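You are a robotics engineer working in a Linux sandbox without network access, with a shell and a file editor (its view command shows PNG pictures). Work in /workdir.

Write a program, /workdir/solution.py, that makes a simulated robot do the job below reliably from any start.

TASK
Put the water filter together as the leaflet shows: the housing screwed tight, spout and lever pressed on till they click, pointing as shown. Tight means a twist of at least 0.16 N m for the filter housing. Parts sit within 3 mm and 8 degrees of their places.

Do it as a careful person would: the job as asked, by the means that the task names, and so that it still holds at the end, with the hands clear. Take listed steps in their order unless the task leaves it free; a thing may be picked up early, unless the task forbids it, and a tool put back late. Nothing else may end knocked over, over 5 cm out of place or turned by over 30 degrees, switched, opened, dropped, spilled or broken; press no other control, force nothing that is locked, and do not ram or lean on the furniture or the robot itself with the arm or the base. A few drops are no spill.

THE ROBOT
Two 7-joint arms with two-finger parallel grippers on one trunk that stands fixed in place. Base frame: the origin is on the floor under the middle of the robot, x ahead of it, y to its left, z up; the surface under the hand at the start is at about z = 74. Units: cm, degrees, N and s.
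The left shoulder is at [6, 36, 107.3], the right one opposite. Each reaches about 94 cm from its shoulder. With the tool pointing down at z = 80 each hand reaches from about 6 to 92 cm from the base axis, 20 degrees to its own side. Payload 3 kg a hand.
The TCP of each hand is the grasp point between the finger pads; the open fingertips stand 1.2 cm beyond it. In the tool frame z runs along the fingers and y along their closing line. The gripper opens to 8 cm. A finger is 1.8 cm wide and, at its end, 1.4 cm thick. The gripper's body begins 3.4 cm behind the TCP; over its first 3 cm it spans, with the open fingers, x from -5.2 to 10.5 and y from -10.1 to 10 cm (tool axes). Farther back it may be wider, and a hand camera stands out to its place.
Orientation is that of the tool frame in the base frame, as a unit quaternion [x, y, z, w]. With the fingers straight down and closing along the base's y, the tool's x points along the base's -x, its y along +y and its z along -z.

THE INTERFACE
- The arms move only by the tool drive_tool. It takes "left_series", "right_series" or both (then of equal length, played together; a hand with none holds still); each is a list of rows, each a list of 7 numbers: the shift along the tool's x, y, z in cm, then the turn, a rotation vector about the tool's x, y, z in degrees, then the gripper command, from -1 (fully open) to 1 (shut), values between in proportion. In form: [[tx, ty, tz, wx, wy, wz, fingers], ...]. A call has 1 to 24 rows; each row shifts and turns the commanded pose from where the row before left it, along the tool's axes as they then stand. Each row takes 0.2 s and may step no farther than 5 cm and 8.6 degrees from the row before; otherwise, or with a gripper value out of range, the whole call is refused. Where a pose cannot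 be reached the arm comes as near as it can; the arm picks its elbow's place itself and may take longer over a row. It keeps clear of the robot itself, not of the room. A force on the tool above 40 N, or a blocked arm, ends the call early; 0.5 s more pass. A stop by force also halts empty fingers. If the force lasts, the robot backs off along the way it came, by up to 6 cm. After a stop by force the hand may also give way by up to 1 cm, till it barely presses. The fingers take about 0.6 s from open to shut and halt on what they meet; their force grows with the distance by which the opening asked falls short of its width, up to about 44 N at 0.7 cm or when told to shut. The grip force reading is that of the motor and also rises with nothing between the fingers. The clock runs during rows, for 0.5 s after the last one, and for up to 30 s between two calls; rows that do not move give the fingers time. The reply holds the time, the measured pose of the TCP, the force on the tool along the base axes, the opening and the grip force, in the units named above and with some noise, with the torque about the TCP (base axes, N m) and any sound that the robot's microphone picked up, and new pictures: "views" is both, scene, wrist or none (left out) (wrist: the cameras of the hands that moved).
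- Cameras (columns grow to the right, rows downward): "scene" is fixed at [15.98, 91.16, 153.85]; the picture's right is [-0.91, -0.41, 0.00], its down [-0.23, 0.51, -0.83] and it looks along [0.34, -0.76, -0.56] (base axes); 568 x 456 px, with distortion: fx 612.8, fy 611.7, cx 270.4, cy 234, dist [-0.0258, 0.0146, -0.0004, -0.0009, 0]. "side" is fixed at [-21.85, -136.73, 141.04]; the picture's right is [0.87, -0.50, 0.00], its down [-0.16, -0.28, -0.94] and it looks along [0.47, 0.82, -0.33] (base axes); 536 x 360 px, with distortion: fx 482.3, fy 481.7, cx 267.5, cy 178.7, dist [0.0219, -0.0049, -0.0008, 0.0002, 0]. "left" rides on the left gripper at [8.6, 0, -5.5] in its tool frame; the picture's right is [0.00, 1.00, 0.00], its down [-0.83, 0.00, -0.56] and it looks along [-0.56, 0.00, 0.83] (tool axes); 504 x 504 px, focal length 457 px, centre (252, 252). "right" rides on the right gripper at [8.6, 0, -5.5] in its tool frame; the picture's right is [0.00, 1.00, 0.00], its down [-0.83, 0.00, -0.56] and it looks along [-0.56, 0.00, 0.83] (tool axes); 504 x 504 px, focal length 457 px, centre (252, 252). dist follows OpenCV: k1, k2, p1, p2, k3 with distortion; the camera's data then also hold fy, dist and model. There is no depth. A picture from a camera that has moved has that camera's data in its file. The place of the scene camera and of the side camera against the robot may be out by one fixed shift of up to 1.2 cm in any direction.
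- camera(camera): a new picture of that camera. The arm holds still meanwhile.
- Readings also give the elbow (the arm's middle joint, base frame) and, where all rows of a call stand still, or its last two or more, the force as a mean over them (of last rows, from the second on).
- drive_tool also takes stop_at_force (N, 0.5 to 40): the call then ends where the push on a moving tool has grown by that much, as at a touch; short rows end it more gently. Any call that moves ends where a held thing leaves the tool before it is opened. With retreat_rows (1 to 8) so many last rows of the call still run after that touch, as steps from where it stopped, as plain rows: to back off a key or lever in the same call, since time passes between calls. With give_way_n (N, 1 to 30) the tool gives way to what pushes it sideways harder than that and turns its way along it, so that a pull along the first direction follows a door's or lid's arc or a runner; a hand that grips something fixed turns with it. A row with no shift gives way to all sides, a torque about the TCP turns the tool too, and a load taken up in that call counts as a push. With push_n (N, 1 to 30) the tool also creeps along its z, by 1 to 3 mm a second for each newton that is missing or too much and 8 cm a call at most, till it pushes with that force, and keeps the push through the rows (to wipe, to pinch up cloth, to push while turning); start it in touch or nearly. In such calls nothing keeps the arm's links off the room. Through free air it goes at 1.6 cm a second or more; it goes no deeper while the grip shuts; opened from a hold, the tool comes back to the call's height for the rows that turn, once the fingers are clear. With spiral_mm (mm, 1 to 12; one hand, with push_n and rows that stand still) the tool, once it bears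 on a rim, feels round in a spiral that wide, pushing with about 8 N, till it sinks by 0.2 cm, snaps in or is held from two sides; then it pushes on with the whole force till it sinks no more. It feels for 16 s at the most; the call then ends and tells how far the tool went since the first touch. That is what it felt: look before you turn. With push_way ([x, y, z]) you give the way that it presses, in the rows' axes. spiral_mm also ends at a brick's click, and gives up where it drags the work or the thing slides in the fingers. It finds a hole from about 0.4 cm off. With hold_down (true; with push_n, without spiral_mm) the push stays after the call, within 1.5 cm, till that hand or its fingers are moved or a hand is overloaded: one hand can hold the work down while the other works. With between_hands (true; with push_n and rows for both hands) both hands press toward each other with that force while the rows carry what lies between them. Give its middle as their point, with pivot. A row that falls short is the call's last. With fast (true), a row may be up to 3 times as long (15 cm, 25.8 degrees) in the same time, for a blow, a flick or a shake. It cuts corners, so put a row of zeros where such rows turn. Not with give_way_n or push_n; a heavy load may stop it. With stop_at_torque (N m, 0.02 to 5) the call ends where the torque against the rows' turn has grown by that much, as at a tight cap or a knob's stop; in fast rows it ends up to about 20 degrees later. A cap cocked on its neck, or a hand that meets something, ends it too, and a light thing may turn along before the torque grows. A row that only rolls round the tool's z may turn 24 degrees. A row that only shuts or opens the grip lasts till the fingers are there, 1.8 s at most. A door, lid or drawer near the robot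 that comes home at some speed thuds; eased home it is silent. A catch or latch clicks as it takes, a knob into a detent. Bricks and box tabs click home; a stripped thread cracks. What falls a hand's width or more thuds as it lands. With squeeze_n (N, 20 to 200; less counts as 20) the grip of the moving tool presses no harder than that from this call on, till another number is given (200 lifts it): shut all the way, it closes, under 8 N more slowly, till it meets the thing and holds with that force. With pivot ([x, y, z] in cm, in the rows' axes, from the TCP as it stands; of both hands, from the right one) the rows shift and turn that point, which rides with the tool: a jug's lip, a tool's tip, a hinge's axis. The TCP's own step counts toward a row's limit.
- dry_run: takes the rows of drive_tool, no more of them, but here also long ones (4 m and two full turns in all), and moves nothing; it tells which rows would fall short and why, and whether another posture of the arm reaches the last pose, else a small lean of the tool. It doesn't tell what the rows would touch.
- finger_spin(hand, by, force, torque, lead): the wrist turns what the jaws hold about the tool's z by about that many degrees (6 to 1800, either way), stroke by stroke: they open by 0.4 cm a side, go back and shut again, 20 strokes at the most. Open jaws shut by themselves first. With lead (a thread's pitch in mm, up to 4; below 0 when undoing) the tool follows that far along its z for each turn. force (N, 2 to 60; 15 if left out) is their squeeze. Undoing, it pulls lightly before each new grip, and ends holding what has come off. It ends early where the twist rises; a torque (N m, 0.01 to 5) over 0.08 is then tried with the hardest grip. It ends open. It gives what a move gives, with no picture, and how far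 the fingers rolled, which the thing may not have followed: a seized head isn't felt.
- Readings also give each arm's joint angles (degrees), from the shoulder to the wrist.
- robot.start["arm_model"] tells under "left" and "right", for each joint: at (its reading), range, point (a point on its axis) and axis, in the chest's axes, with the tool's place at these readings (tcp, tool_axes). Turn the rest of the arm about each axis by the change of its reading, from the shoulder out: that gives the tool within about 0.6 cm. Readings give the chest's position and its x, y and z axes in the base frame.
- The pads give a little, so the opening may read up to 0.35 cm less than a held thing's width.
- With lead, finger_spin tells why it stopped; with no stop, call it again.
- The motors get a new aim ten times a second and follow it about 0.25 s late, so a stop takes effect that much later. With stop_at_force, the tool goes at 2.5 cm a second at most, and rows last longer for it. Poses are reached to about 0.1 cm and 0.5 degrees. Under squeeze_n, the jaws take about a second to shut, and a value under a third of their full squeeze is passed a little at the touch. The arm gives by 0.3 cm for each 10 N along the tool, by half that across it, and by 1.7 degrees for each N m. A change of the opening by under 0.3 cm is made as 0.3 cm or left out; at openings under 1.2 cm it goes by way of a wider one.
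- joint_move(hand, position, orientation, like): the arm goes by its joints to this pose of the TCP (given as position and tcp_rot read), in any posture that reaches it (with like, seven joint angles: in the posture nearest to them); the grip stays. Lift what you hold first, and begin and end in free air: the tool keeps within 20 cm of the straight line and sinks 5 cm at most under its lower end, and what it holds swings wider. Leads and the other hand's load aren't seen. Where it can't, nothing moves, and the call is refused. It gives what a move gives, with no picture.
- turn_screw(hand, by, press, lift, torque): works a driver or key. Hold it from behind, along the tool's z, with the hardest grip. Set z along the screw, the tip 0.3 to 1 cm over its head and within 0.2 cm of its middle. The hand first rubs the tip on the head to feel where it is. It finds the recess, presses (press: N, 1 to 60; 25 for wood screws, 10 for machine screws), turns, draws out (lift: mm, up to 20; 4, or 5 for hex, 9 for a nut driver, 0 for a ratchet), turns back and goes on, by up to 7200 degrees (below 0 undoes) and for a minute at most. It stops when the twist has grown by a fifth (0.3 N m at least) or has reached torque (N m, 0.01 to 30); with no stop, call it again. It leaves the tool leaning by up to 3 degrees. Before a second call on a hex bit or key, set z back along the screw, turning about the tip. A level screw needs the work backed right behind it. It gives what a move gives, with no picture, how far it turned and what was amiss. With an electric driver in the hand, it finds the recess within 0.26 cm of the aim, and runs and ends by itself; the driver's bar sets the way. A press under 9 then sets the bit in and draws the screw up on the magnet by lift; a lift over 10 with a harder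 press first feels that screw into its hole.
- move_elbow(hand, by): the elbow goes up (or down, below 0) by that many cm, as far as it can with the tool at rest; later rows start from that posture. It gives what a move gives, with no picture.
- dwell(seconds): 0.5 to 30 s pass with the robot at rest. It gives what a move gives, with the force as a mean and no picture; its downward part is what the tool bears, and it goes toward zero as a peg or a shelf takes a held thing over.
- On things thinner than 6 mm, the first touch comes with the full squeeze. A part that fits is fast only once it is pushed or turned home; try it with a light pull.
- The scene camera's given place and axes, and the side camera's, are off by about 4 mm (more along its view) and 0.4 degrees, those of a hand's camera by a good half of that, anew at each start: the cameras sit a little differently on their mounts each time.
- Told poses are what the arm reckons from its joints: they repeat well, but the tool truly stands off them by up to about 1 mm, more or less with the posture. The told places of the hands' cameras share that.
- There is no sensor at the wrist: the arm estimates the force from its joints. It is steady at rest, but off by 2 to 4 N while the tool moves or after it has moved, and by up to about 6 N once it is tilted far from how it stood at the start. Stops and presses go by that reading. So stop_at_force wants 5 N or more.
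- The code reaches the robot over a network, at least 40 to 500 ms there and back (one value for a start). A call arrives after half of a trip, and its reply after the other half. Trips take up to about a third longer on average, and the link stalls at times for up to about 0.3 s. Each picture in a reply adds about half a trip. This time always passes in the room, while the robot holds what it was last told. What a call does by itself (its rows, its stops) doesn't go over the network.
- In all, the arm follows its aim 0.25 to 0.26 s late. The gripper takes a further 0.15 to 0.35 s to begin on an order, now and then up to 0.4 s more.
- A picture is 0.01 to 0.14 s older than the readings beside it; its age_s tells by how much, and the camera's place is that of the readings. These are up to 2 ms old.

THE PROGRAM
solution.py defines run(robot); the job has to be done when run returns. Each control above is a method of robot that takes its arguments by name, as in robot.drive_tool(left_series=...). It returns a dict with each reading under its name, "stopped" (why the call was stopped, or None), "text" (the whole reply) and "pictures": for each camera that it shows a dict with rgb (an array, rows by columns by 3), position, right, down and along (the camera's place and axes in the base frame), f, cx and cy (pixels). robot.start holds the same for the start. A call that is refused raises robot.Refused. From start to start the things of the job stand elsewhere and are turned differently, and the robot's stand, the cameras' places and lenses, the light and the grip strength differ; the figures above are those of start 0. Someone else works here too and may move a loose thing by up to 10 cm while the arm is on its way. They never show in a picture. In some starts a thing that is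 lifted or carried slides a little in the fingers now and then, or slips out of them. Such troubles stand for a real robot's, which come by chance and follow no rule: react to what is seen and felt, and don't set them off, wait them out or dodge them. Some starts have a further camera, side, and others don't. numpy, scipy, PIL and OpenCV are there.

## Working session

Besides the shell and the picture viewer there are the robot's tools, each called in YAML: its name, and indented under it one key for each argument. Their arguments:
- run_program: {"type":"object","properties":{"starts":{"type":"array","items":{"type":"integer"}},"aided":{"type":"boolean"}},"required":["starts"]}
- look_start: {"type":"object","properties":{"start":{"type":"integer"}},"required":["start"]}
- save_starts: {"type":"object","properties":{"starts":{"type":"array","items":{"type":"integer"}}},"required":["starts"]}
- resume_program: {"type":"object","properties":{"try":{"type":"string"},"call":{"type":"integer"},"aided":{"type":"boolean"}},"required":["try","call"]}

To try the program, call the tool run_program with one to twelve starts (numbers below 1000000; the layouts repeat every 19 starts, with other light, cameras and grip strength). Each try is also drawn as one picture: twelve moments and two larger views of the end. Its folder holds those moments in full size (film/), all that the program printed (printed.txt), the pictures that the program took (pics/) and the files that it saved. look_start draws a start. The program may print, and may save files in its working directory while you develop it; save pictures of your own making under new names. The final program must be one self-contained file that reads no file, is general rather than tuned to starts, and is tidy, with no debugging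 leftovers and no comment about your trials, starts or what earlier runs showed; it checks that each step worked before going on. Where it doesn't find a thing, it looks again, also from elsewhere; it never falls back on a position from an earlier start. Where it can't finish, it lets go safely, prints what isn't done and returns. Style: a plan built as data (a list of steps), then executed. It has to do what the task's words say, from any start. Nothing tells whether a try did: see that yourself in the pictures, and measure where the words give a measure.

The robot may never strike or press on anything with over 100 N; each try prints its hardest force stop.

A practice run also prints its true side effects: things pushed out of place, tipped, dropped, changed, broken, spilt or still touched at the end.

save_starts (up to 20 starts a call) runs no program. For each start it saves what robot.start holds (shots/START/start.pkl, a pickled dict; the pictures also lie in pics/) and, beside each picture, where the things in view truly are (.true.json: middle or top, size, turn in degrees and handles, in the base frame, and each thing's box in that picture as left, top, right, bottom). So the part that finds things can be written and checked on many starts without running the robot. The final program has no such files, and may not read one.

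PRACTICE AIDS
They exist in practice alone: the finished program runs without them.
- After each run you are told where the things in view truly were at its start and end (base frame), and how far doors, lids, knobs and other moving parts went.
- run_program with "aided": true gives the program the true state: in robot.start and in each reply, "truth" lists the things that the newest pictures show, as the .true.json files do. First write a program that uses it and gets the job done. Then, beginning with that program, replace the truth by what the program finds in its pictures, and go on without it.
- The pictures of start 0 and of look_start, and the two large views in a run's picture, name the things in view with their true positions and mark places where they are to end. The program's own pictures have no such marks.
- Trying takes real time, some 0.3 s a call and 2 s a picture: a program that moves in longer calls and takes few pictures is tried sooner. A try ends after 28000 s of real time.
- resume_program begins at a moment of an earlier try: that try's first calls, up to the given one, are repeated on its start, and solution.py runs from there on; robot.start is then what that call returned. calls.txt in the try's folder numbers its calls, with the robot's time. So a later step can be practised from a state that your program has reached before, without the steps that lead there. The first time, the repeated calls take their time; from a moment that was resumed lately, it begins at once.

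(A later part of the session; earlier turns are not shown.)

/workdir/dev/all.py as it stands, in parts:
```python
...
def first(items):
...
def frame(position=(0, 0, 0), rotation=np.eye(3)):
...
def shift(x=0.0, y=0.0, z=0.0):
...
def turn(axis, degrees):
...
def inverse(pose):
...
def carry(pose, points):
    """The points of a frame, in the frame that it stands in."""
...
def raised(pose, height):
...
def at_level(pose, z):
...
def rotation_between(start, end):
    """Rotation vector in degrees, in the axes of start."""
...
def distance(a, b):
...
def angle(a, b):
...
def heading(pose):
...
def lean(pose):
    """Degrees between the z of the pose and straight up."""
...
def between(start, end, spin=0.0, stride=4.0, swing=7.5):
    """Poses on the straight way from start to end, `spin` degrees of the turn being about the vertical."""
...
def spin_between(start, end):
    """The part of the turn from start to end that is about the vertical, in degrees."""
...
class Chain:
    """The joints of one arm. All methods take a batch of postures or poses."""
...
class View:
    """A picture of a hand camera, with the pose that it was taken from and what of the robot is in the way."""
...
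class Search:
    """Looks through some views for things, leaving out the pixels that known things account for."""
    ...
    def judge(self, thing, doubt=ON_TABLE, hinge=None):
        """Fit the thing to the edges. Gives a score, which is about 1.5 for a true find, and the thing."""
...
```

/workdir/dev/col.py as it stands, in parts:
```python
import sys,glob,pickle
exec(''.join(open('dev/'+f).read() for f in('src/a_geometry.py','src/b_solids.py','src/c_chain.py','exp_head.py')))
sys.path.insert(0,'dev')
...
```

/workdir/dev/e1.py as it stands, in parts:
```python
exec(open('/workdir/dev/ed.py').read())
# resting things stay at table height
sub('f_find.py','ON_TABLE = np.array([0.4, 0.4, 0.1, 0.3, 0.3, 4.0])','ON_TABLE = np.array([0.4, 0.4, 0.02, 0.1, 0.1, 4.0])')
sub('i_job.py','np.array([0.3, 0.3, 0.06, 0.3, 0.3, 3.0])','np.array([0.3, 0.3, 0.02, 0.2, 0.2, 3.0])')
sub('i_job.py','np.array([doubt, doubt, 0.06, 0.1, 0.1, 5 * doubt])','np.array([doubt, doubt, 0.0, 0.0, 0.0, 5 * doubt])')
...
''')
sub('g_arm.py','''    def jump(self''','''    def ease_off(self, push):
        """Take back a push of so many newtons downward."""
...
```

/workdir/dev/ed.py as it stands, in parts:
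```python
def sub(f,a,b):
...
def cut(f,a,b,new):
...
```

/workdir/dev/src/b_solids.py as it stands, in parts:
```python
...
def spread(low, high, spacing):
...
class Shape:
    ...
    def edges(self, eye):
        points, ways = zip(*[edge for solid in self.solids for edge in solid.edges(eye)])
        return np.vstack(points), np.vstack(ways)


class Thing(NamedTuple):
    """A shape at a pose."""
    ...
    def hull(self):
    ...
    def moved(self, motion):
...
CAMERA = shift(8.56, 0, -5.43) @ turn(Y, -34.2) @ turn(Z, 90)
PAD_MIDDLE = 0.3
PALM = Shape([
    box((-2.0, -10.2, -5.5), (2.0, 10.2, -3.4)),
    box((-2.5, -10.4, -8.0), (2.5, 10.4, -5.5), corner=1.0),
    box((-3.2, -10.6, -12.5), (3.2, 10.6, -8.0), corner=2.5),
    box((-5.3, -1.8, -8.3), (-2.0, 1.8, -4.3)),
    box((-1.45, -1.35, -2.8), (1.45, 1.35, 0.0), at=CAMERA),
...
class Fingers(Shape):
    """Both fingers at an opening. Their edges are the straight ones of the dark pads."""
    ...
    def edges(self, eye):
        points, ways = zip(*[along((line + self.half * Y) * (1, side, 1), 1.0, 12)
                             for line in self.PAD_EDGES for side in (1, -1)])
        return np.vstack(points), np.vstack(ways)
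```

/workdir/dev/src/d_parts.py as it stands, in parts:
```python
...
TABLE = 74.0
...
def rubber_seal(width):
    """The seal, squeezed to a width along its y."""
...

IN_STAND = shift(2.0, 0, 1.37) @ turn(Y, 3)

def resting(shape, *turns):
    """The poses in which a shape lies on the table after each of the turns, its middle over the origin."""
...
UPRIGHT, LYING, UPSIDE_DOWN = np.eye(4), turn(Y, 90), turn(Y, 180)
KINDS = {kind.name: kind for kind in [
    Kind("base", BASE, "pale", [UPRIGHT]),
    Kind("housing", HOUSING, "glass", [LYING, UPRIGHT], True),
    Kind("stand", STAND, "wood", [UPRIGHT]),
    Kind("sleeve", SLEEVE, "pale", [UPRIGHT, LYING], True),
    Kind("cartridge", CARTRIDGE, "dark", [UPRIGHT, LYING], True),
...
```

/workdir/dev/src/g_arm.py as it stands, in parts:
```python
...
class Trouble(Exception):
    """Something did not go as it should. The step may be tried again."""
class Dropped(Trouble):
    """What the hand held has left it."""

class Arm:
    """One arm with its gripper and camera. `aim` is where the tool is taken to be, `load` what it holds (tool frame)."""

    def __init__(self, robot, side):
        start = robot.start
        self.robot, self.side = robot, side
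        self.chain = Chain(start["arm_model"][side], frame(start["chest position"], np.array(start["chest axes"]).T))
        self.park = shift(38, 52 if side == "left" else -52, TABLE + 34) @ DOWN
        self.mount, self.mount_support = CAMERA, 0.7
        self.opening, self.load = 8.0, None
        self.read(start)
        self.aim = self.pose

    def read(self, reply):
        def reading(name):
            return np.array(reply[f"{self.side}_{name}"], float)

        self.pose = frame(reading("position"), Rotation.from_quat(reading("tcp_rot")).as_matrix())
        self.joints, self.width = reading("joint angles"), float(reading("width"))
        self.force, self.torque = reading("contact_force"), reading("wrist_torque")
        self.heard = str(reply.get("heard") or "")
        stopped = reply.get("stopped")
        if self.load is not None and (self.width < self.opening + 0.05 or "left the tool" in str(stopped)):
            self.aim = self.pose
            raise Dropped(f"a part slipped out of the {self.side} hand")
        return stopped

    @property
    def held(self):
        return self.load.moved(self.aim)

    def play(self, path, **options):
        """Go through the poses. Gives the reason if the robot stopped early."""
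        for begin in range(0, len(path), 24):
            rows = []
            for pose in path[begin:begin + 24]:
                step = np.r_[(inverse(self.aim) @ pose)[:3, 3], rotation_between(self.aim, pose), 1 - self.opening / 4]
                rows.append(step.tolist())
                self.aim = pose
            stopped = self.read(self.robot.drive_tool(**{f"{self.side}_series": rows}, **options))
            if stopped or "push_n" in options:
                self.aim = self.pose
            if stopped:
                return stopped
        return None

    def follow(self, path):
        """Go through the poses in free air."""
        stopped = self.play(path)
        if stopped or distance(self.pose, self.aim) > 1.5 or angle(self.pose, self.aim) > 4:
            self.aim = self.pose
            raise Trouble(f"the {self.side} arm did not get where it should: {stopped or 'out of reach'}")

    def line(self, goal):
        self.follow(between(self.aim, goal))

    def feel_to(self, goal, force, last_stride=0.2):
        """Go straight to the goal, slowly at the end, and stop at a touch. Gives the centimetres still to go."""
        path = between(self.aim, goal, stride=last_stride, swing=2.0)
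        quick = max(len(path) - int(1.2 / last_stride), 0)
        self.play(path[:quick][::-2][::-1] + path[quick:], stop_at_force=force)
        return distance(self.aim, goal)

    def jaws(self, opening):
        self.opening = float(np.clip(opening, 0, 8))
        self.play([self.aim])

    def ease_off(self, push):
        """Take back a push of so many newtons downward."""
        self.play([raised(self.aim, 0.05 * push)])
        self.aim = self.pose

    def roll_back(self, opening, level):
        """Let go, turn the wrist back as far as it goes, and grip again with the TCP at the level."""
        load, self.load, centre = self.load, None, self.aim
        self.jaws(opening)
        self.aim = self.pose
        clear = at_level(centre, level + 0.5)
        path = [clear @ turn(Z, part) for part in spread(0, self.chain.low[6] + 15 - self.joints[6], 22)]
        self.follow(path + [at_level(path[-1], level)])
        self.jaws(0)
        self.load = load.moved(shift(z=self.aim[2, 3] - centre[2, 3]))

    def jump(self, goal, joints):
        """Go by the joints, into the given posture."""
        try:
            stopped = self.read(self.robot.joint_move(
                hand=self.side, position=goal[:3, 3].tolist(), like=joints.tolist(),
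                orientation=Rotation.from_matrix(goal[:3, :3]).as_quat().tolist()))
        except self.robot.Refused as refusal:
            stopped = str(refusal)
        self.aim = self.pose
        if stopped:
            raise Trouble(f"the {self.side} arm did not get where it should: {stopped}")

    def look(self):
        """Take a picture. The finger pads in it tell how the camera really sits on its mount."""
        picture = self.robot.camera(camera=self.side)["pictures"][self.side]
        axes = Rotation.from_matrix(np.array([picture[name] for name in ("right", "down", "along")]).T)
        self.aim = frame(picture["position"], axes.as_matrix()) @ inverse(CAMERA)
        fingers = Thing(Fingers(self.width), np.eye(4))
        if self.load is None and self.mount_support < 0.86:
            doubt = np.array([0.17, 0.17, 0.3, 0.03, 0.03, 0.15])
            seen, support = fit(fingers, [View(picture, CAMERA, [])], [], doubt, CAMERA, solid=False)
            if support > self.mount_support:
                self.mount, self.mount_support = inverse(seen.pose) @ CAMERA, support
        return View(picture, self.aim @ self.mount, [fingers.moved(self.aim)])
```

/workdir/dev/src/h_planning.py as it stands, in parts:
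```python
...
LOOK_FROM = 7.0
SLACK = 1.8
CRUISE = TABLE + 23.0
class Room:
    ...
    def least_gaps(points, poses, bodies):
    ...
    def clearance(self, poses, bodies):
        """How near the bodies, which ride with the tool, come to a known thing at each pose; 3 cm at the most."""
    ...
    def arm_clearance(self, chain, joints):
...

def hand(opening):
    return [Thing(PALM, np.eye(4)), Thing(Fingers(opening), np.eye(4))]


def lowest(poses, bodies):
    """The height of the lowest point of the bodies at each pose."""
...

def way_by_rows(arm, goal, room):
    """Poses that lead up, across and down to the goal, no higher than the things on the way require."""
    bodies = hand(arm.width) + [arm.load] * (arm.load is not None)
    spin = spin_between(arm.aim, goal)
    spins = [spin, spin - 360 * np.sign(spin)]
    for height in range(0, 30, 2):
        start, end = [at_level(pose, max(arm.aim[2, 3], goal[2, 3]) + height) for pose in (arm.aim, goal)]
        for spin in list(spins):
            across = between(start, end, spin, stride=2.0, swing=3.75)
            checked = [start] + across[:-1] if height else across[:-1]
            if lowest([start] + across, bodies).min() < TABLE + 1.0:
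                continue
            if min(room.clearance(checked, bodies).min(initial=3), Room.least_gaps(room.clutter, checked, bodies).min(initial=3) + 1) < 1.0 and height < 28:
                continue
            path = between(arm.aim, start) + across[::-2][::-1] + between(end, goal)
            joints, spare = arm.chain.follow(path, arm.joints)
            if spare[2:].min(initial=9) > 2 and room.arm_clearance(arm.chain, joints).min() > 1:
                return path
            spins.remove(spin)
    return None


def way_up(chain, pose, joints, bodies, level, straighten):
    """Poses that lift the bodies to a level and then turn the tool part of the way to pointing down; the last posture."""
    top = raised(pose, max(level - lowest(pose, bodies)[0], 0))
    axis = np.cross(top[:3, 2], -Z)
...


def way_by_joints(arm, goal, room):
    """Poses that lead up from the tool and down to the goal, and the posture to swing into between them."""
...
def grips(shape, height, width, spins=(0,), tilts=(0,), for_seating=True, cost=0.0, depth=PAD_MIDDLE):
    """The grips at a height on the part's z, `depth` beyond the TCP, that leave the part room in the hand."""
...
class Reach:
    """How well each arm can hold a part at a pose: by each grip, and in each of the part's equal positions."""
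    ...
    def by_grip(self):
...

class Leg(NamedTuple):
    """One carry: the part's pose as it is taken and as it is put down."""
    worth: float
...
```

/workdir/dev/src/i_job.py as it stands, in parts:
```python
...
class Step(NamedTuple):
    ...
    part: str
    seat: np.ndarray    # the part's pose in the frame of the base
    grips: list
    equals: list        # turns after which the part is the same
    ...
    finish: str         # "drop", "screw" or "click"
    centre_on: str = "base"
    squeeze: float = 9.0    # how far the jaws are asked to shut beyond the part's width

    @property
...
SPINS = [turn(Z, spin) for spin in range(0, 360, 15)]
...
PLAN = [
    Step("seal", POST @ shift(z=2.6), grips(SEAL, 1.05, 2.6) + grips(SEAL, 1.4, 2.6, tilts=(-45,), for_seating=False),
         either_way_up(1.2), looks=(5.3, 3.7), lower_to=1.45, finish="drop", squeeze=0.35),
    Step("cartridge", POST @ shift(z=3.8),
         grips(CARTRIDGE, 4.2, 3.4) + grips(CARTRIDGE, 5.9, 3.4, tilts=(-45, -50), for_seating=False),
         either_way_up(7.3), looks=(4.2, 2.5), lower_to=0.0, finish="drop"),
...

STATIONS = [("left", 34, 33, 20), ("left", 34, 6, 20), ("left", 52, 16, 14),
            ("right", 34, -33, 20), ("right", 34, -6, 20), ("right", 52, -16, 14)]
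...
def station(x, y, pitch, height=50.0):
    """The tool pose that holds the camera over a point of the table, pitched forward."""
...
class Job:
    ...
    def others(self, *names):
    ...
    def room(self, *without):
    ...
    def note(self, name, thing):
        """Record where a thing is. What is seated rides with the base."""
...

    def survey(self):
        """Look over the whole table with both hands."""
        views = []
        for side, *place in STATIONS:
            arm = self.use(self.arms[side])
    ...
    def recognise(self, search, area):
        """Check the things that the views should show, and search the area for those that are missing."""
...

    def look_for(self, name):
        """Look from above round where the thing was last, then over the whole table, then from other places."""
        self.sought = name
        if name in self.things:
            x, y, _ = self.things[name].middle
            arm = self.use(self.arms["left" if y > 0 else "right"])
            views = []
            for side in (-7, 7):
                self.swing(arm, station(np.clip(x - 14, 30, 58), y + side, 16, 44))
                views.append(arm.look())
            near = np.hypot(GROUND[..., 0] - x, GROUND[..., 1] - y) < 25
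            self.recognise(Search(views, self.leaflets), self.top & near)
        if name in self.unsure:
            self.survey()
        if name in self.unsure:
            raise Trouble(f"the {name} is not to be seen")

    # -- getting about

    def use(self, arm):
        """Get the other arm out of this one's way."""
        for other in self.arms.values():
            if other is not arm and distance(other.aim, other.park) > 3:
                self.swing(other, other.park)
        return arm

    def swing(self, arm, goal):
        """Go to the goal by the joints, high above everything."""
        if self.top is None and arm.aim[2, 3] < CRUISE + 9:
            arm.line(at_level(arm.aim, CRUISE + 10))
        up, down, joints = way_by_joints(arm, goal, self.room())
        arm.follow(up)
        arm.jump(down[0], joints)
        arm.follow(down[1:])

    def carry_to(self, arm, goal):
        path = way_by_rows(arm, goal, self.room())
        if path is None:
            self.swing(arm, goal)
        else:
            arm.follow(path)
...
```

```bash
cd /workdir/dev && cp -r src src_v1 && cat p1.py && cat > e2.py <<'E'
exec(open('/workdir/dev/ed.py').read())
cut('h_planning.py','def way_by_rows(','def way_up(','''def way_across(chain, start, end, joints):
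    """Poses that lead from start to end within the joints' ranges, by the shorter turn if it can be, and the postures."""
    short = spin_between(start, end)
    for spin in (short, short - 360 * np.sign(short)):
        path = between(start, end, spin, stride=1.5, swing=3.75)
        postures, spare = chain.follow(path, joints)
        if spare[2:].min(initial=9) > 2:
            return path, postures
    return None, None


def way_by_rows(arm, goal, room):
    """Poses that lead up, across and down to the goal, no higher than the things on the way require."""
    for height in range(0, 22, 2):
        start, end = [at_level(pose, max(arm.aim[2, 3], goal[2, 3]) + height) for pose in (arm.aim, goal)]
        across, postures = way_across(arm.chain, start, end, arm.joints)
        if across is None:
            continue
        checked = [start] * (height > 0) + across[:-1]
        if (lowest([start] + across, arm.bodies).min() > TABLE + 1
                and room.clearance(checked, arm.bodies).min(initial=3) > 1
                and room.least_gaps(room.clutter, checked, arm.bodies).min(initial=3) > 0
                and room.arm_clearance(arm.chain, postures).min() > 1):
            return between(arm.aim, start, stride=3) + across[::-2][::-1] + between(end, goal, stride=3)
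    return None


''')
sub('h_planning.py','''    bodies = hand(arm.width) + [arm.load] * (arm.load is not None)
    posture, ways = arm.chain.postures([goal])[0][0], []''','''    bodies, posture, ways = arm.bodies, arm.chain.postures([goal])[0][0], []''')
sub('h_planning.py','''def hand(opening):
    return [Thing(PALM, np.eye(4)), Thing(Fingers(opening), np.eye(4))]


''','')
sub('b_solids.py','''        return np.vstack(points), np.vstack(ways)


# ---------------------------------------------------------------- arm''' if False else '''                             for line in self.PAD_EDGES for side in (1, -1)])
        return np.vstack(points), np.vstack(ways)
''','''                             for line in self.PAD_EDGES for side in (1, -1)])
        return np.vstack(points), np.vstack(ways)


def hand(opening):
    return [Thing(PALM, np.eye(4)), Thing(Fingers(opening), np.eye(4))]
''')
cut('h_planning.py','class Leg(',None,'''class Hold:
    """The reach of a part that an arm holds already."""

    def __init__(self, arm):
        self.places = np.array([arm.held.pose])
        self.worth, self.joints = {arm: np.zeros((1, 1))}, {arm: arm.joints[None, None]}


class Leg(NamedTuple):
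    """One carry: the part's pose as it is taken and as it is put down, and whether that is on its seat."""
    worth: float
    arm: Arm
    grip: Grip
    start: np.ndarray
    end: np.ndarray
    to_seat: bool = False


def best_leg(start, end, grips):
    """The best carry between two reaches that needs no change of posture on the way, or None."""
    legs = []
    likeness = np.einsum("sij,eij->se", start.places[:, :3, :3], end.places[:, :3, :3])
    turning = np.degrees(np.arccos(np.clip((likeness - 1) / 2, -1, 1)))
    for arm in start.worth:
        swing = np.abs(start.joints[arm][:, :, None] - end.joints[arm][:, None]).max(-1)
        worth = start.worth[arm][:, :, None] + end.worth[arm][:, None] - swing / 300 - turning / 250
        worth -= np.array([grip.cost for grip in grips])[:, None, None]
        ranked = np.argsort(-worth, axis=None)[:np.isfinite(worth).sum()]
        for rank in np.unique(np.geomspace(1, len(ranked), 12).astype(int)) if len(ranked) else []:
            g, s, e = np.unravel_index(ranked[rank - 1], worth.shape)
            legs.append((worth[g, s, e], arm, grips[g], start.places[s], end.places[e], start.joints[arm][g, s]))
    for *leg, joints in sorted(legs, key=first, reverse=True):
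        leg = Leg(*leg)
        tools = [place @ leg.grip.tool for place in (leg.start, leg.end)]
        level = max(tool[2, 3] for tool in tools) + LOOK_FROM
        if way_across(leg.arm.chain, *[at_level(tool, level) for tool in tools], joints)[0]:
            return leg
    return None


def best_few(grips, worth, count=10):
    order = np.argsort(-(worth - [grip.cost for grip in grips]))
    order = order[np.isfinite(worth[order])]
    return [grips[k] for k in order[::len(order) // count + 1]]


def plan_leg(arms, step, pose, seat, stops, room):
    """The next carry of a part: to its seat if one grip serves both ends, else to a stop for a new grip."""
    def reach(at, grips):
        return Reach(arms, at, step.equals, grips, room)

    seating = [grip for grip in step.grips if grip.for_seating]
    seating = [grip for grip, worth in zip(seating, reach(seat, seating).by_grip()) if np.isfinite(worth)]
    if not seating:
        raise Trouble(f"no arm can reach the seat of the {step.part}")
    at_seat = reach(seat, seating)
    holder = next((arm for arm in arms if arm.load), None)
    if holder:
        taking, at_start = [holder.grip._replace(tool=inverse(holder.load.pose))], Hold(holder)
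        direct = holder.grip.for_seating and best_leg(at_start, reach(seat, taking), taking)
    else:
        direct = best_leg(reach(pose, seating), at_seat, seating)
    if direct:
        return direct._replace(to_seat=True)
    if not holder:
        taking = best_few(step.grips, reach(pose, step.grips).by_grip())
        if not taking:
            raise Trouble(f"no arm can take the {step.part} as it lies")
        at_start = reach(pose, taking)
    seating = best_few(seating, at_seat.by_grip())
    at_seat, routes = reach(seat, seating), []
    for stop in stops:
        leg = best_leg(at_start, reach(stop, taking), taking)
        last = leg and best_leg(reach(stop, seating), at_seat, seating)
        if last:
            routes.append((leg.worth + last.worth - distance(pose, stop) / 40, leg))
        if len(routes) == 6:
            break
    if not routes:
        raise Trouble(f"there is no place to take a new grip on the {step.part}")
    return max(routes, key=first)[1]
''')
cut('g_arm.py','class Arm:',None,'''class Arm:
    """One arm with its gripper and camera.

    `aim` is where the tool is taken to be, `load` what it holds (in the tool frame) and `grip` how it took that.
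    """

    def __init__(self, robot, side):
        start = robot.start
        chest = frame(start["chest position"], np.array(start["chest axes"]).T)
        self.robot, self.side, self.chain = robot, side, Chain(start["arm_model"][side], chest)
        self.park = shift(38, 52 if side == "left" else -52, TABLE + 34) @ DOWN
        self.mount, self.mount_support = CAMERA, 0.7
        self.opening, self.load, self.grip, self.heard = 8.0, None, None, ""
        self.read(start)
        self.aim = self.pose

    def read(self, reply):
        def reading(name):
            return np.array(reply[f"{self.side}_{name}"], float)

        self.pose = frame(reading("position"), Rotation.from_quat(reading("tcp_rot")).as_matrix())
        self.joints, self.width = reading("joint angles"), float(reading("width"))
        self.heard += str(reply.get("heard") or "")
        stopped = reply.get("stopped")
        if self.load and (self.width < self.opening + 0.05 or "left the tool" in str(stopped)):
            self.aim = self.pose
            raise Dropped(f"a part slipped out of the {self.side} hand")
        return stopped

    @property
    def held(self):
        return self.load.moved(self.aim)

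    @property
    def bodies(self):
        return hand(self.width) + [self.load] * bool(self.load)

    def play(self, path, **options):
        """Go through the poses. Gives the reason if the robot stopped early."""
        for begin in range(0, len(path), 24):
            rows = []
            for pose in path[begin:begin + 24]:
                step = (inverse(self.aim) @ pose)[:3, 3]
                rows.append(np.r_[step, rotation_between(self.aim, pose), 1 - self.opening / 4].tolist())
                self.aim = pose
            stopped = self.read(self.robot.drive_tool(**{f"{self.side}_series": rows}, **options))
            if stopped or "push_n" in options:
                self.aim = self.pose
            if stopped:
                return stopped
        return None

    def follow(self, path):
        """Go through the poses in free air."""
        stopped = self.play(path)
        if stopped or distance(self.pose, self.aim) > 1.5 or angle(self.pose, self.aim) > 4:
            self.aim = self.pose
            raise Trouble(f"the {self.side} arm did not get where it should: {stopped or 'out of reach'}")

    def line(self, goal, stride=4.0):
        self.follow(between(self.aim, goal, stride=stride))

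    def feel_to(self, goal, force, last_stride=0.2):
        """Go straight to the goal, slowly at the end, and stop at a touch. Gives the centimetres still to go."""
        path = between(self.aim, goal, stride=last_stride, swing=2.0)
        quick = max(len(path) - int(1.2 / last_stride), 0)
        self.play(path[:quick][::-2][::-1] + path[quick:], stop_at_force=force)
        return distance(self.aim, goal)

    def feel_for_hole(self):
        """From a touch on a rim, circle with a light push downward till the load sinks in."""
        self.play([self.aim] * 3, push_n=8, spiral_mm=4, push_way=(-self.aim[2, :3]).tolist())

    def roll(self, degrees, stride, wait=0, **options):
        """Turn about the tool's z, after some rows at rest."""
        turns = [self.aim @ turn(Z, part) for part in spread(0, degrees, stride)[1:]]
        return self.play([self.aim] * wait + turns, **options)

    def jaws(self, opening):
        self.opening = float(np.clip(opening, 0, 8))
        self.play([self.aim])

    def jump(self, goal, joints):
        """Go by the joints, into the given posture."""
        try:
            stopped = self.read(self.robot.joint_move(
                hand=self.side, position=goal[:3, 3].tolist(), like=joints.tolist(),
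                orientation=Rotation.from_matrix(goal[:3, :3]).as_quat().tolist()))
        except self.robot.Refused as refusal:
            stopped = str(refusal)
        self.aim = self.pose
        if stopped:
            raise Trouble(f"the {self.side} arm did not get where it should: {stopped}")

    def look(self):
        """Take a picture. The finger pads in it tell how the camera really sits on its mount."""
        picture = self.robot.camera(camera=self.side)["pictures"][self.side]
        axes = Rotation.from_matrix(np.array([picture[name] for name in ("right", "down", "along")]).T)
        self.aim = frame(picture["position"], axes.as_matrix()) @ inverse(CAMERA)
        fingers = Thing(Fingers(self.width), np.eye(4))
        if not self.load and self.mount_support < 0.86:
            doubt = np.array([0.17, 0.17, 0.3, 0.03, 0.03, 0.15])
            seen, support = fit(fingers, [View(picture, CAMERA, [])], [], doubt, CAMERA, solid=False)
            if support > self.mount_support:
                self.mount, self.mount_support = inverse(seen.pose) @ CAMERA, support
        return View(picture, self.aim @ self.mount, [fingers.moved(self.aim)])
''')
sub('i_job.py','''    seat: np.ndarray    # the part's pose in the frame of the base
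''','''    seat: np.ndarray    # the part's pose in the frame of what it goes on
''')
sub('i_job.py','''    centre_on: str = "base"
''','''    on: str = "base"
    centre_on: str = None   # a seated part whose top guides this one
''')
cut('i_job.py','    def look_for(',None,'''    def look_for(self, name):
        """Look from above round where the thing was last, then over the whole table, then from other places."""
        self.sought = name
        if name in self.things:
            x, y, _ = self.things[name].middle
            arm = self.use(self.holder or self.arms["left" if y > 0 else "right"])
            views = []
            for side in (-7, 7):
                self.swing(arm, station(np.clip(x - 14, 30, 58), y + side, 16, 44))
                views.append(arm.look())
            near = np.hypot(GROUND[..., 0] - x, GROUND[..., 1] - y) < 25
            self.recognise(Search(views, self.leaflets), self.top & near)
        for stations in STATIONS:
            if name in self.unsure:
                self.survey(stations)
        if name in self.unsure:
            raise Trouble(f"the {name} is not to be seen")

    # -- getting about

    @property
    def holder(self):
        return next((arm for arm in self.arms.values() if arm.load), None)

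    def use(self, arm):
        """Get the other arm out of this one's way."""
        for other in self.arms.values():
            if other is not arm and distance(other.aim, other.park) > 3:
                self.swing(other, other.park)
        return arm

    def swing(self, arm, goal):
        """Go to the goal by the joints, high above everything."""
        if self.top is None and arm.aim[2, 3] < CRUISE + 9:
            arm.line(at_level(arm.aim, CRUISE + 10))
        up, down, joints = way_by_joints(arm, goal, self.room())
        arm.follow(up)
        arm.jump(down[0], joints)
        arm.follow(down[1:])

    def carry_to(self, arm, place):
        """Bring what the arm holds to the place, low over the table if it can be."""
        goal = place @ inverse(arm.load.pose)
        path = way_by_rows(self.use(arm), goal, self.room())
        if path is None:
            self.swing(arm, goal)
        else:
            arm.follow(path)

    def stops(self, name, here):
        """Poses in which a part can stand by itself, the nearest first."""
        if name == "spout":
            yield from [self.things["stand"].pose @ STAND_HOLE @ turn(Z, yaw) for yaw in range(0, 360, 30)]
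            return
        kind = KINDS[name]
        inland = cv2.distanceTransform(self.top.astype(np.uint8), cv2.DIST_L2, 3) * CELL > 8
        spots = GROUND[::8, ::8][inland[::8, ::8]]
        spots = spots[np.argsort(np.linalg.norm(spots - here, axis=1))]
        taken = np.vstack([self.room(name).points, self.clutter])[:, :2]
        rest = resting(kind.shape, UPRIGHT)[0]
        needed = np.abs(carry(rest, kind.shape.hull)[:, :2]).max() + 3.5
        for spot in spots[:120]:
            if np.linalg.norm(taken - spot[:2], axis=1).min() > needed:
                yield from [frame(spot) @ turn(Z, yaw) @ rest for yaw in range(0, 1 if kind.round else 360, 60)]

    # -- taking a part

    def take(self, step, leg):
        """Go to the part, look at it from close by, grip it and lift it a little."""
        arm, name, grip = self.use(leg.arm), step.part, leg.grip
        self.swing(arm, raised(leg.start @ grip.tool, LOOK_FROM))
        arm.jaws(grip.width + SLACK)
        search = Search([arm.look()], self.others(name))
        score, thing = search.judge(Thing(KINDS[name].shape, leg.start), np.array([0.3, 0.3, 0.02, 0.2, 0.2, 3.0]))
        self.unsure.add(name)
        if score < (0.8 if name == self.sought else 1.05):
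            raise Trouble(f"the {name} is not where it was")
        tool = thing.pose @ grip.tool
        tool = raised(tool, max(TABLE + 0.12 - lowest(tool, hand(arm.width))[0], 0))
        arm.line(raised(tool, LOOK_FROM - 2.5))
        if arm.feel_to(tool, 8, 0.25) > 0.3:
            raise Trouble(f"the hand met something on its way to the {name}")
        arm.jaws(grip.width - step.squeeze)
        if not max(grip.width - 0.45, arm.opening + 0.06) < arm.width < grip.width + 0.25:
            raise Trouble(f"the fingers closed to {arm.width:.1f} cm, not on the {name}")
        self.note(name, thing)
        del self.things[name]
        load = Thing(rubber_seal(arm.width + 0.04) if name == "seal" else thing.shape, inverse(arm.aim) @ thing.pose)
        arm.load, arm.grip = load.moved(shift(y=-carry(load.pose, carry(grip.tool, PAD_MIDDLE * Z))[1])), grip
        if name == "spout" and lean(thing.pose) < 10:
            self.draw_from_stand(step, arm)
        else:
            arm.line(raised(arm.aim, LIFT), stride=0.75)
            self.see_load(arm, arm.look())

    def draw_from_stand(self, step, arm):
        """Set the spout upright in its hole, so that it does not jam, and see that the stand stays behind."""
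        peg = carry(arm.held.pose, 0.7 * Z)
        upright = frame(peg - 0.7 * Z) @ turn(Z, heading(arm.held.pose)) @ inverse(arm.load.pose)
        arm.follow(between(arm.aim, upright, swing=1.0) + between(upright, raised(upright, LIFT), stride=0.4))
        view = arm.look()
        self.see_load(arm, view)
        if "stand" in self.things:
            search = Search([view], self.others("stand") + [arm.held])
            stays, comes = [search.judge(self.things["stand"].moved(shift(z=z))) for z in (0, LIFT)]
            if comes[0] > stays[0]:
                arm.feel_to(upright, 6)
                self.release(step, arm)
                raise Trouble("the stand came up with the spout")
            self.note("stand", stays[1])

    def see_load(self, arm, view):
        """Find how the part sits in the fingers now: as before, or slid or swung in them."""
        hinge, search = arm.aim @ shift(z=PAD_MIDDLE), Search([view], self.others())
        score, kept = search.judge(arm.held, np.array([0.06, 0.02, 0.01, 0.5, 0.7, 1.5]), hinge)
        loose = np.array([0.25, 0.03, 0.3, 0.6, 5.0, 2.0])
        better, slid = max([search.judge(arm.held.moved(shift(z=-drop)), loose, hinge) for drop in (0, 0.8, 1.6, 2.4)],
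                           key=first)
        if better > score + 0.08 and (distance(slid.pose, kept.pose) > 0.4 or better > score + 0.25):
            score, kept = better, slid
        arm.load = kept.moved(inverse(arm.aim))
        return score

    # -- putting it down

    def seat_of(self, step):
        seat = self.things[step.on].pose @ step.seat
        if step.centre_on:
            guide = self.things[step.centre_on]
            seat[:2, 3] = carry(guide.pose, guide.shape.hull[:, 2].max() * Z)[:2]
        return seat

    def see_support(self, name, view, others, doubt):
        """Find the base or the stand in a close view."""
        thing, support = fit(self.things[name], [view], self.others(name) + others,
                             np.array([doubt, doubt, 0, 0, 0, 5 * doubt]))
        if support < 0.3:
            self.unsure.add(name)
            raise Trouble(f"the {name} is not where it was")
        self.note(name, thing)

    def tool_for(self, step, arm, place):
        """The tool pose that puts the held part at the place, with no needless turn of a round one."""
        if KINDS[step.part].round:
            if arm.held.pose[2, 2] < 0:
                arm.load = Thing(arm.load.shape, arm.load.pose @ step.equals[len(SPINS)])
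            place = place @ turn(Z, -heading(inverse(arm.held.pose) @ place))
        return place @ inverse(arm.load.pose)

    def release(self, step, arm):
        self.note(step.part, Thing(KINDS[step.part].shape, arm.held.pose))
        arm.load = None
        arm.jaws(arm.grip.width + SLACK)
        arm.line(raised(arm.aim, LOOK_FROM), stride=1.5)

    def set_down(self, step, leg):
        """Stand the part at a stop and let go of it."""
        arm = leg.arm
        if step.part == "spout":
            self.insert(step._replace(on="stand", seat=inverse(self.things["stand"].pose) @ leg.end, lower_to=0.1), leg)
        else:
            self.carry_to(arm, raised(leg.end, 2.0))
            self.see_load(arm, arm.look())
            tool = self.tool_for(step, arm, frame(leg.end[:3, 3] * (1, 1, 0) + TABLE * Z) @ turn(Z, heading(leg.end)))
            arm.line(raised(tool, 1.2))
            arm.feel_to(raised(tool, -0.3), 5, 0.12)
        self.release(step, arm)

    def line_up(self, step, arm):
        """Compare part and seat in pictures from lower and lower, till the part is right above it."""
        for number, height in enumerate(step.looks + step.looks[-1:] * 2):
            if number:
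                tool = raised(self.tool_for(step, arm, self.seat_of(step)), height)
                arm.line(at_level(tool, max(tool[2, 3], arm.aim[2, 3] - 0.5)))
                if arm.aim[2, 3] > tool[2, 3] + 0.05 and arm.feel_to(tool, 6, 0.25) > 0.3:
                    raise Trouble(f"the {step.part} met something above its seat")
            view = arm.look()
            self.see_support(step.on, view, [arm.held], 0.12 if number else 0.35)
            self.see_load(arm, view)
            miss = carry(inverse(self.seat_of(step)), arm.held.pose[:3, 3])[:2]
            if number and np.linalg.norm(miss) < 0.1 and abs(arm.held.pose[2, 2]) > np.cos(np.radians(1.0)):
                return

    def insert(self, step, leg):
        """Carry the part over its seat, line it up and lower it, feeling for the way in if it meets a rim."""
        arm = leg.arm
        self.carry_to(arm, raised(leg.end, step.looks[0] - step.let_go_at))
        self.line_up(step, arm)
        tool = self.tool_for(step, arm, self.seat_of(step))
        arm.line(raised(tool, step.looks[-1] - 0.1))
        if arm.feel_to(raised(tool, step.lower_to), 6, 0.15) > 0.3:
            arm.feel_for_hole()
        if arm.aim[2, 3] > tool[2, 3] + step.lower_to + 0.3:
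            raise Trouble(f"the {step.part} does not go down to its seat")

    def screw(self, step, arm):
        """Turn the housing down, pressing so that the base stays put, till two strokes in a row meet a firm twist."""
        push, pitch, free_run = 16, 0.3, 760
        axis = at_level(self.seat_of(step), self.seat_of(step)[2, 3] + step.lower_to + 12.7) @ DOWN
        turned, firm = 0.0, False
        while turned < free_run + 600:
            if turned == 0 or arm.chain.high[6] - arm.joints[6] < (25 if firm else 50):
                arm.play([raised(arm.aim, 0.05 * push * (turned != 0))])
                self.regrip(arm, raised(axis, -pitch * turned / 360))
            rate = 2.0 if firm else 4.0 if turned > free_run - 20 else 10.0
            before = arm.joints[6]
            stroke = min(arm.chain.high[6] - 8 - before, max(free_run - turned, 80), (10 if firm else 20) * rate)
            stopped = arm.roll(stroke, rate, wait=4, push_n=push, stop_at_torque=0.3)
            turned += arm.joints[6] - before
            if stopped and firm:
                return
            firm = bool(stopped)
        raise Trouble("the housing does not get tight")

    def regrip(self, arm, axis):
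        """Let go of the housing, turn the wrist back as far as it goes, and grip again on the axis."""
        shape, arm.load = arm.load.shape, None
        arm.jaws(arm.grip.width + SLACK)
        arm.aim = arm.pose
        arm.line(raised(axis @ turn(Z, heading(inverse(axis) @ arm.aim)), 0.5))
        arm.roll(arm.chain.low[6] + 12 - arm.joints[6], 22)
        arm.line(raised(arm.aim, -0.5))
        arm.jaws(0)
        arm.load = Thing(shape, shift(z=12.7) @ DOWN)

    def click(self, step, arm):
        for force in (26, 34):
            if not arm.heard:
                arm.play([raised(arm.aim, -0.08 * k) for k in range(1, 25)], stop_at_force=force)
        if not arm.heard:
            raise Trouble(f"the {step.part} does not click")

    def seat(self, step, leg):
        """Put the part on its seat, make it fast, let go and look whether it sits there."""
        arm, name = leg.arm, step.part
        arm.heard = ""
        self.insert(step, leg)
        if step.finish == "screw":
            self.screw(step, arm)
        if step.finish == "click":
            self.click(step, arm)
        self.release(step, arm)
        view = arm.look()
        self.things[name] = Thing(KINDS[name].shape, self.seat_of(step))
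        self.seated.append(name)
        self.see_support("base", view, [], 0.5 if step.finish == "screw" else 0.2)
        score, thing = Search([view], []).judge(self.things[name], np.array([0.08, 0.08, 0.25, 0.5, 0.5, 3.0]))
        self.note(name, thing)

    # -- going through the plan

    def advance(self, step):
        """Do what the part needs next: look for it, take it, or put it down."""
        name, arm = step.part, self.holder
        missing = self.unsure & {step.on, name}
        if missing:
            return self.look_for(min(missing))
        here = arm.held if arm else self.things[name]
        leg = plan_leg(list(self.arms.values()), step, here.pose, raised(self.seat_of(step), step.let_go_at),
                       self.stops(name, here.middle), self.room(name))
        (self.take if not arm else self.seat if leg.to_seat else self.set_down)(step, leg)

    def recover(self, step, trouble):
        """Back off upward, and note what has become unsure."""
        arm = self.holder
        if isinstance(trouble, Dropped):
            self.things[step.part], arm.load = Thing(KINDS[step.part].shape, arm.held.pose), None
            self.unsure.add(step.part)
        for arm in self.arms.values():
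            if arm.aim[2, 3] < CRUISE:
                if not arm.load and arm.width < arm.opening + 0.5 < 0.6:
                    arm.jaws(arm.width + 1)
                arm.line(raised(arm.aim, 4), stride=1.5)

    def do(self, step):
        troubles = 0
        while step.part not in self.seated:
            try:
                self.advance(step)
            except Trouble as trouble:
                troubles += 1
                if troubles > 6:
                    raise
                self.recover(step, trouble)


def run(robot):
    job = Job(robot)
    job.survey(STATIONS[0])
    for step in PLAN:
        job.do(step)
    for arm in job.arms.values():
        job.use(arm)
''')
sub('i_job.py','''    def survey(self):
        """Look over the whole table with both hands."""
        views = []
        for side, *place in STATIONS:''','''    def survey(self, stations):
        """Look over the whole table with both hands."""
        views = []
        for side, *place in stations:''')
cut('i_job.py','STATIONS = [','FOUND =','''STATIONS = [[(side, x, y * sign, pitch) for side, sign in (("left", 1), ("right", -1)) for x, y, pitch in places]
            for places in ([(34, 33, 20), (34, 6, 20), (52, 16, 14)], [(30, 18, 8), (44, 42, 10), (58, 4, 4), (58, 30, 8)])]
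LIFT = 2.2
''')
sub('d_parts.py','IN_STAND = shift(2.0, 0, 1.37) @ turn(Y, 3)','STAND_HOLE = shift(2.0, 0, 1.37)\nIN_STAND = STAND_HOLE @ turn(Y, 3)')
E
python e2.py && grep -n "def hand" src/*.py
```

```text
t0=__import__('time').time()
exec(open('/workdir/dev/lib.py').read());print('import',time.time()-t0,[len(s.grips) for s in PLAN])
class R: pass
for s in range(int(sys.argv[1]),int(sys.argv[2])):
    r=R();r.start=pickle.load(open(f'/workdir/shots/{s}/start.pkl','rb'));J=Job(r);T=layout(s)
    lf=[t for f in glob.glob(f'/workdir/shots/{s}/pics/*.true.json')+glob.glob(f'/workdir/shots/{s+19}/pics/*.true.json') for t in json.load(open(f))['things'] if t['name']=='leaflet' and abs(t['centre'][1])<25]
    J.leaflets=[Thing(LEAFLET,frame(t['centre'][:2]+[74])@turn(Z,t['yaw']+90)@shift(-9.6)) for t in lf[:1]]
    for n,k in KINDS.items():
        if k.shape in T: J.note(n,T[k.shape])
    if 'stand' in J.things: J.note('spout',Thing(SPOUT,J.things['stand'].pose@IN_STAND))
    J.top=(GROUND[...,0]>J.things['base'].middle[0]-28)&(GROUND[...,1]<35);out=[];t0=time.time()
    for st in PLAN:
        if st.part not in J.things: out.append(st.part+' ?');J.note(st.part,Thing(KINDS[st.part].shape,J.seat_of(st)));continue
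        for k in range(3):
            try: leg,fin=plan_leg(list(J.arms.values()),st,J.things[st.part].pose,raised(J.seat_of(st),st.let_go_at),J.stops(st.part),J.room(st.part))
            except Trouble as e: out.append('FAIL '+str(e));J.note(st.part,Thing(KINDS[st.part].shape,J.seat_of(st)));break
            a=leg.arm;a.aim=raised(leg.start@leg.grip.tool,2.2);a.joints=a.chain.postures([a.aim])[0][0];a.width=leg.grip.width;t=J.things.pop(st.part);a.load=Thing(t.shape,inverse(leg.grip.tool))
            p=way_by_rows(a,raised(leg.end,st.looks[0] if fin else 2)@leg.grip.tool,J.room())
            out.append(f"{st.part[:4]}{'' if fin else '>'} {a.side[0]}{leg.worth:.1f} t{np.degrees(np.arctan2(leg.grip.tool[2,0],-leg.grip.tool[2,2])):.0f} "+('NOWAY' if p is None else f'{len(p)}r z{max(lowest(p,[a.load]))-74:.0f}'));J.note(st.part,Thing(t.shape,leg.end))
            if fin: break
    print(s,len(lf),' | '.join(out),round(time.time()-t0,1))
src/b_solids.py:190:def hand(opening):
```

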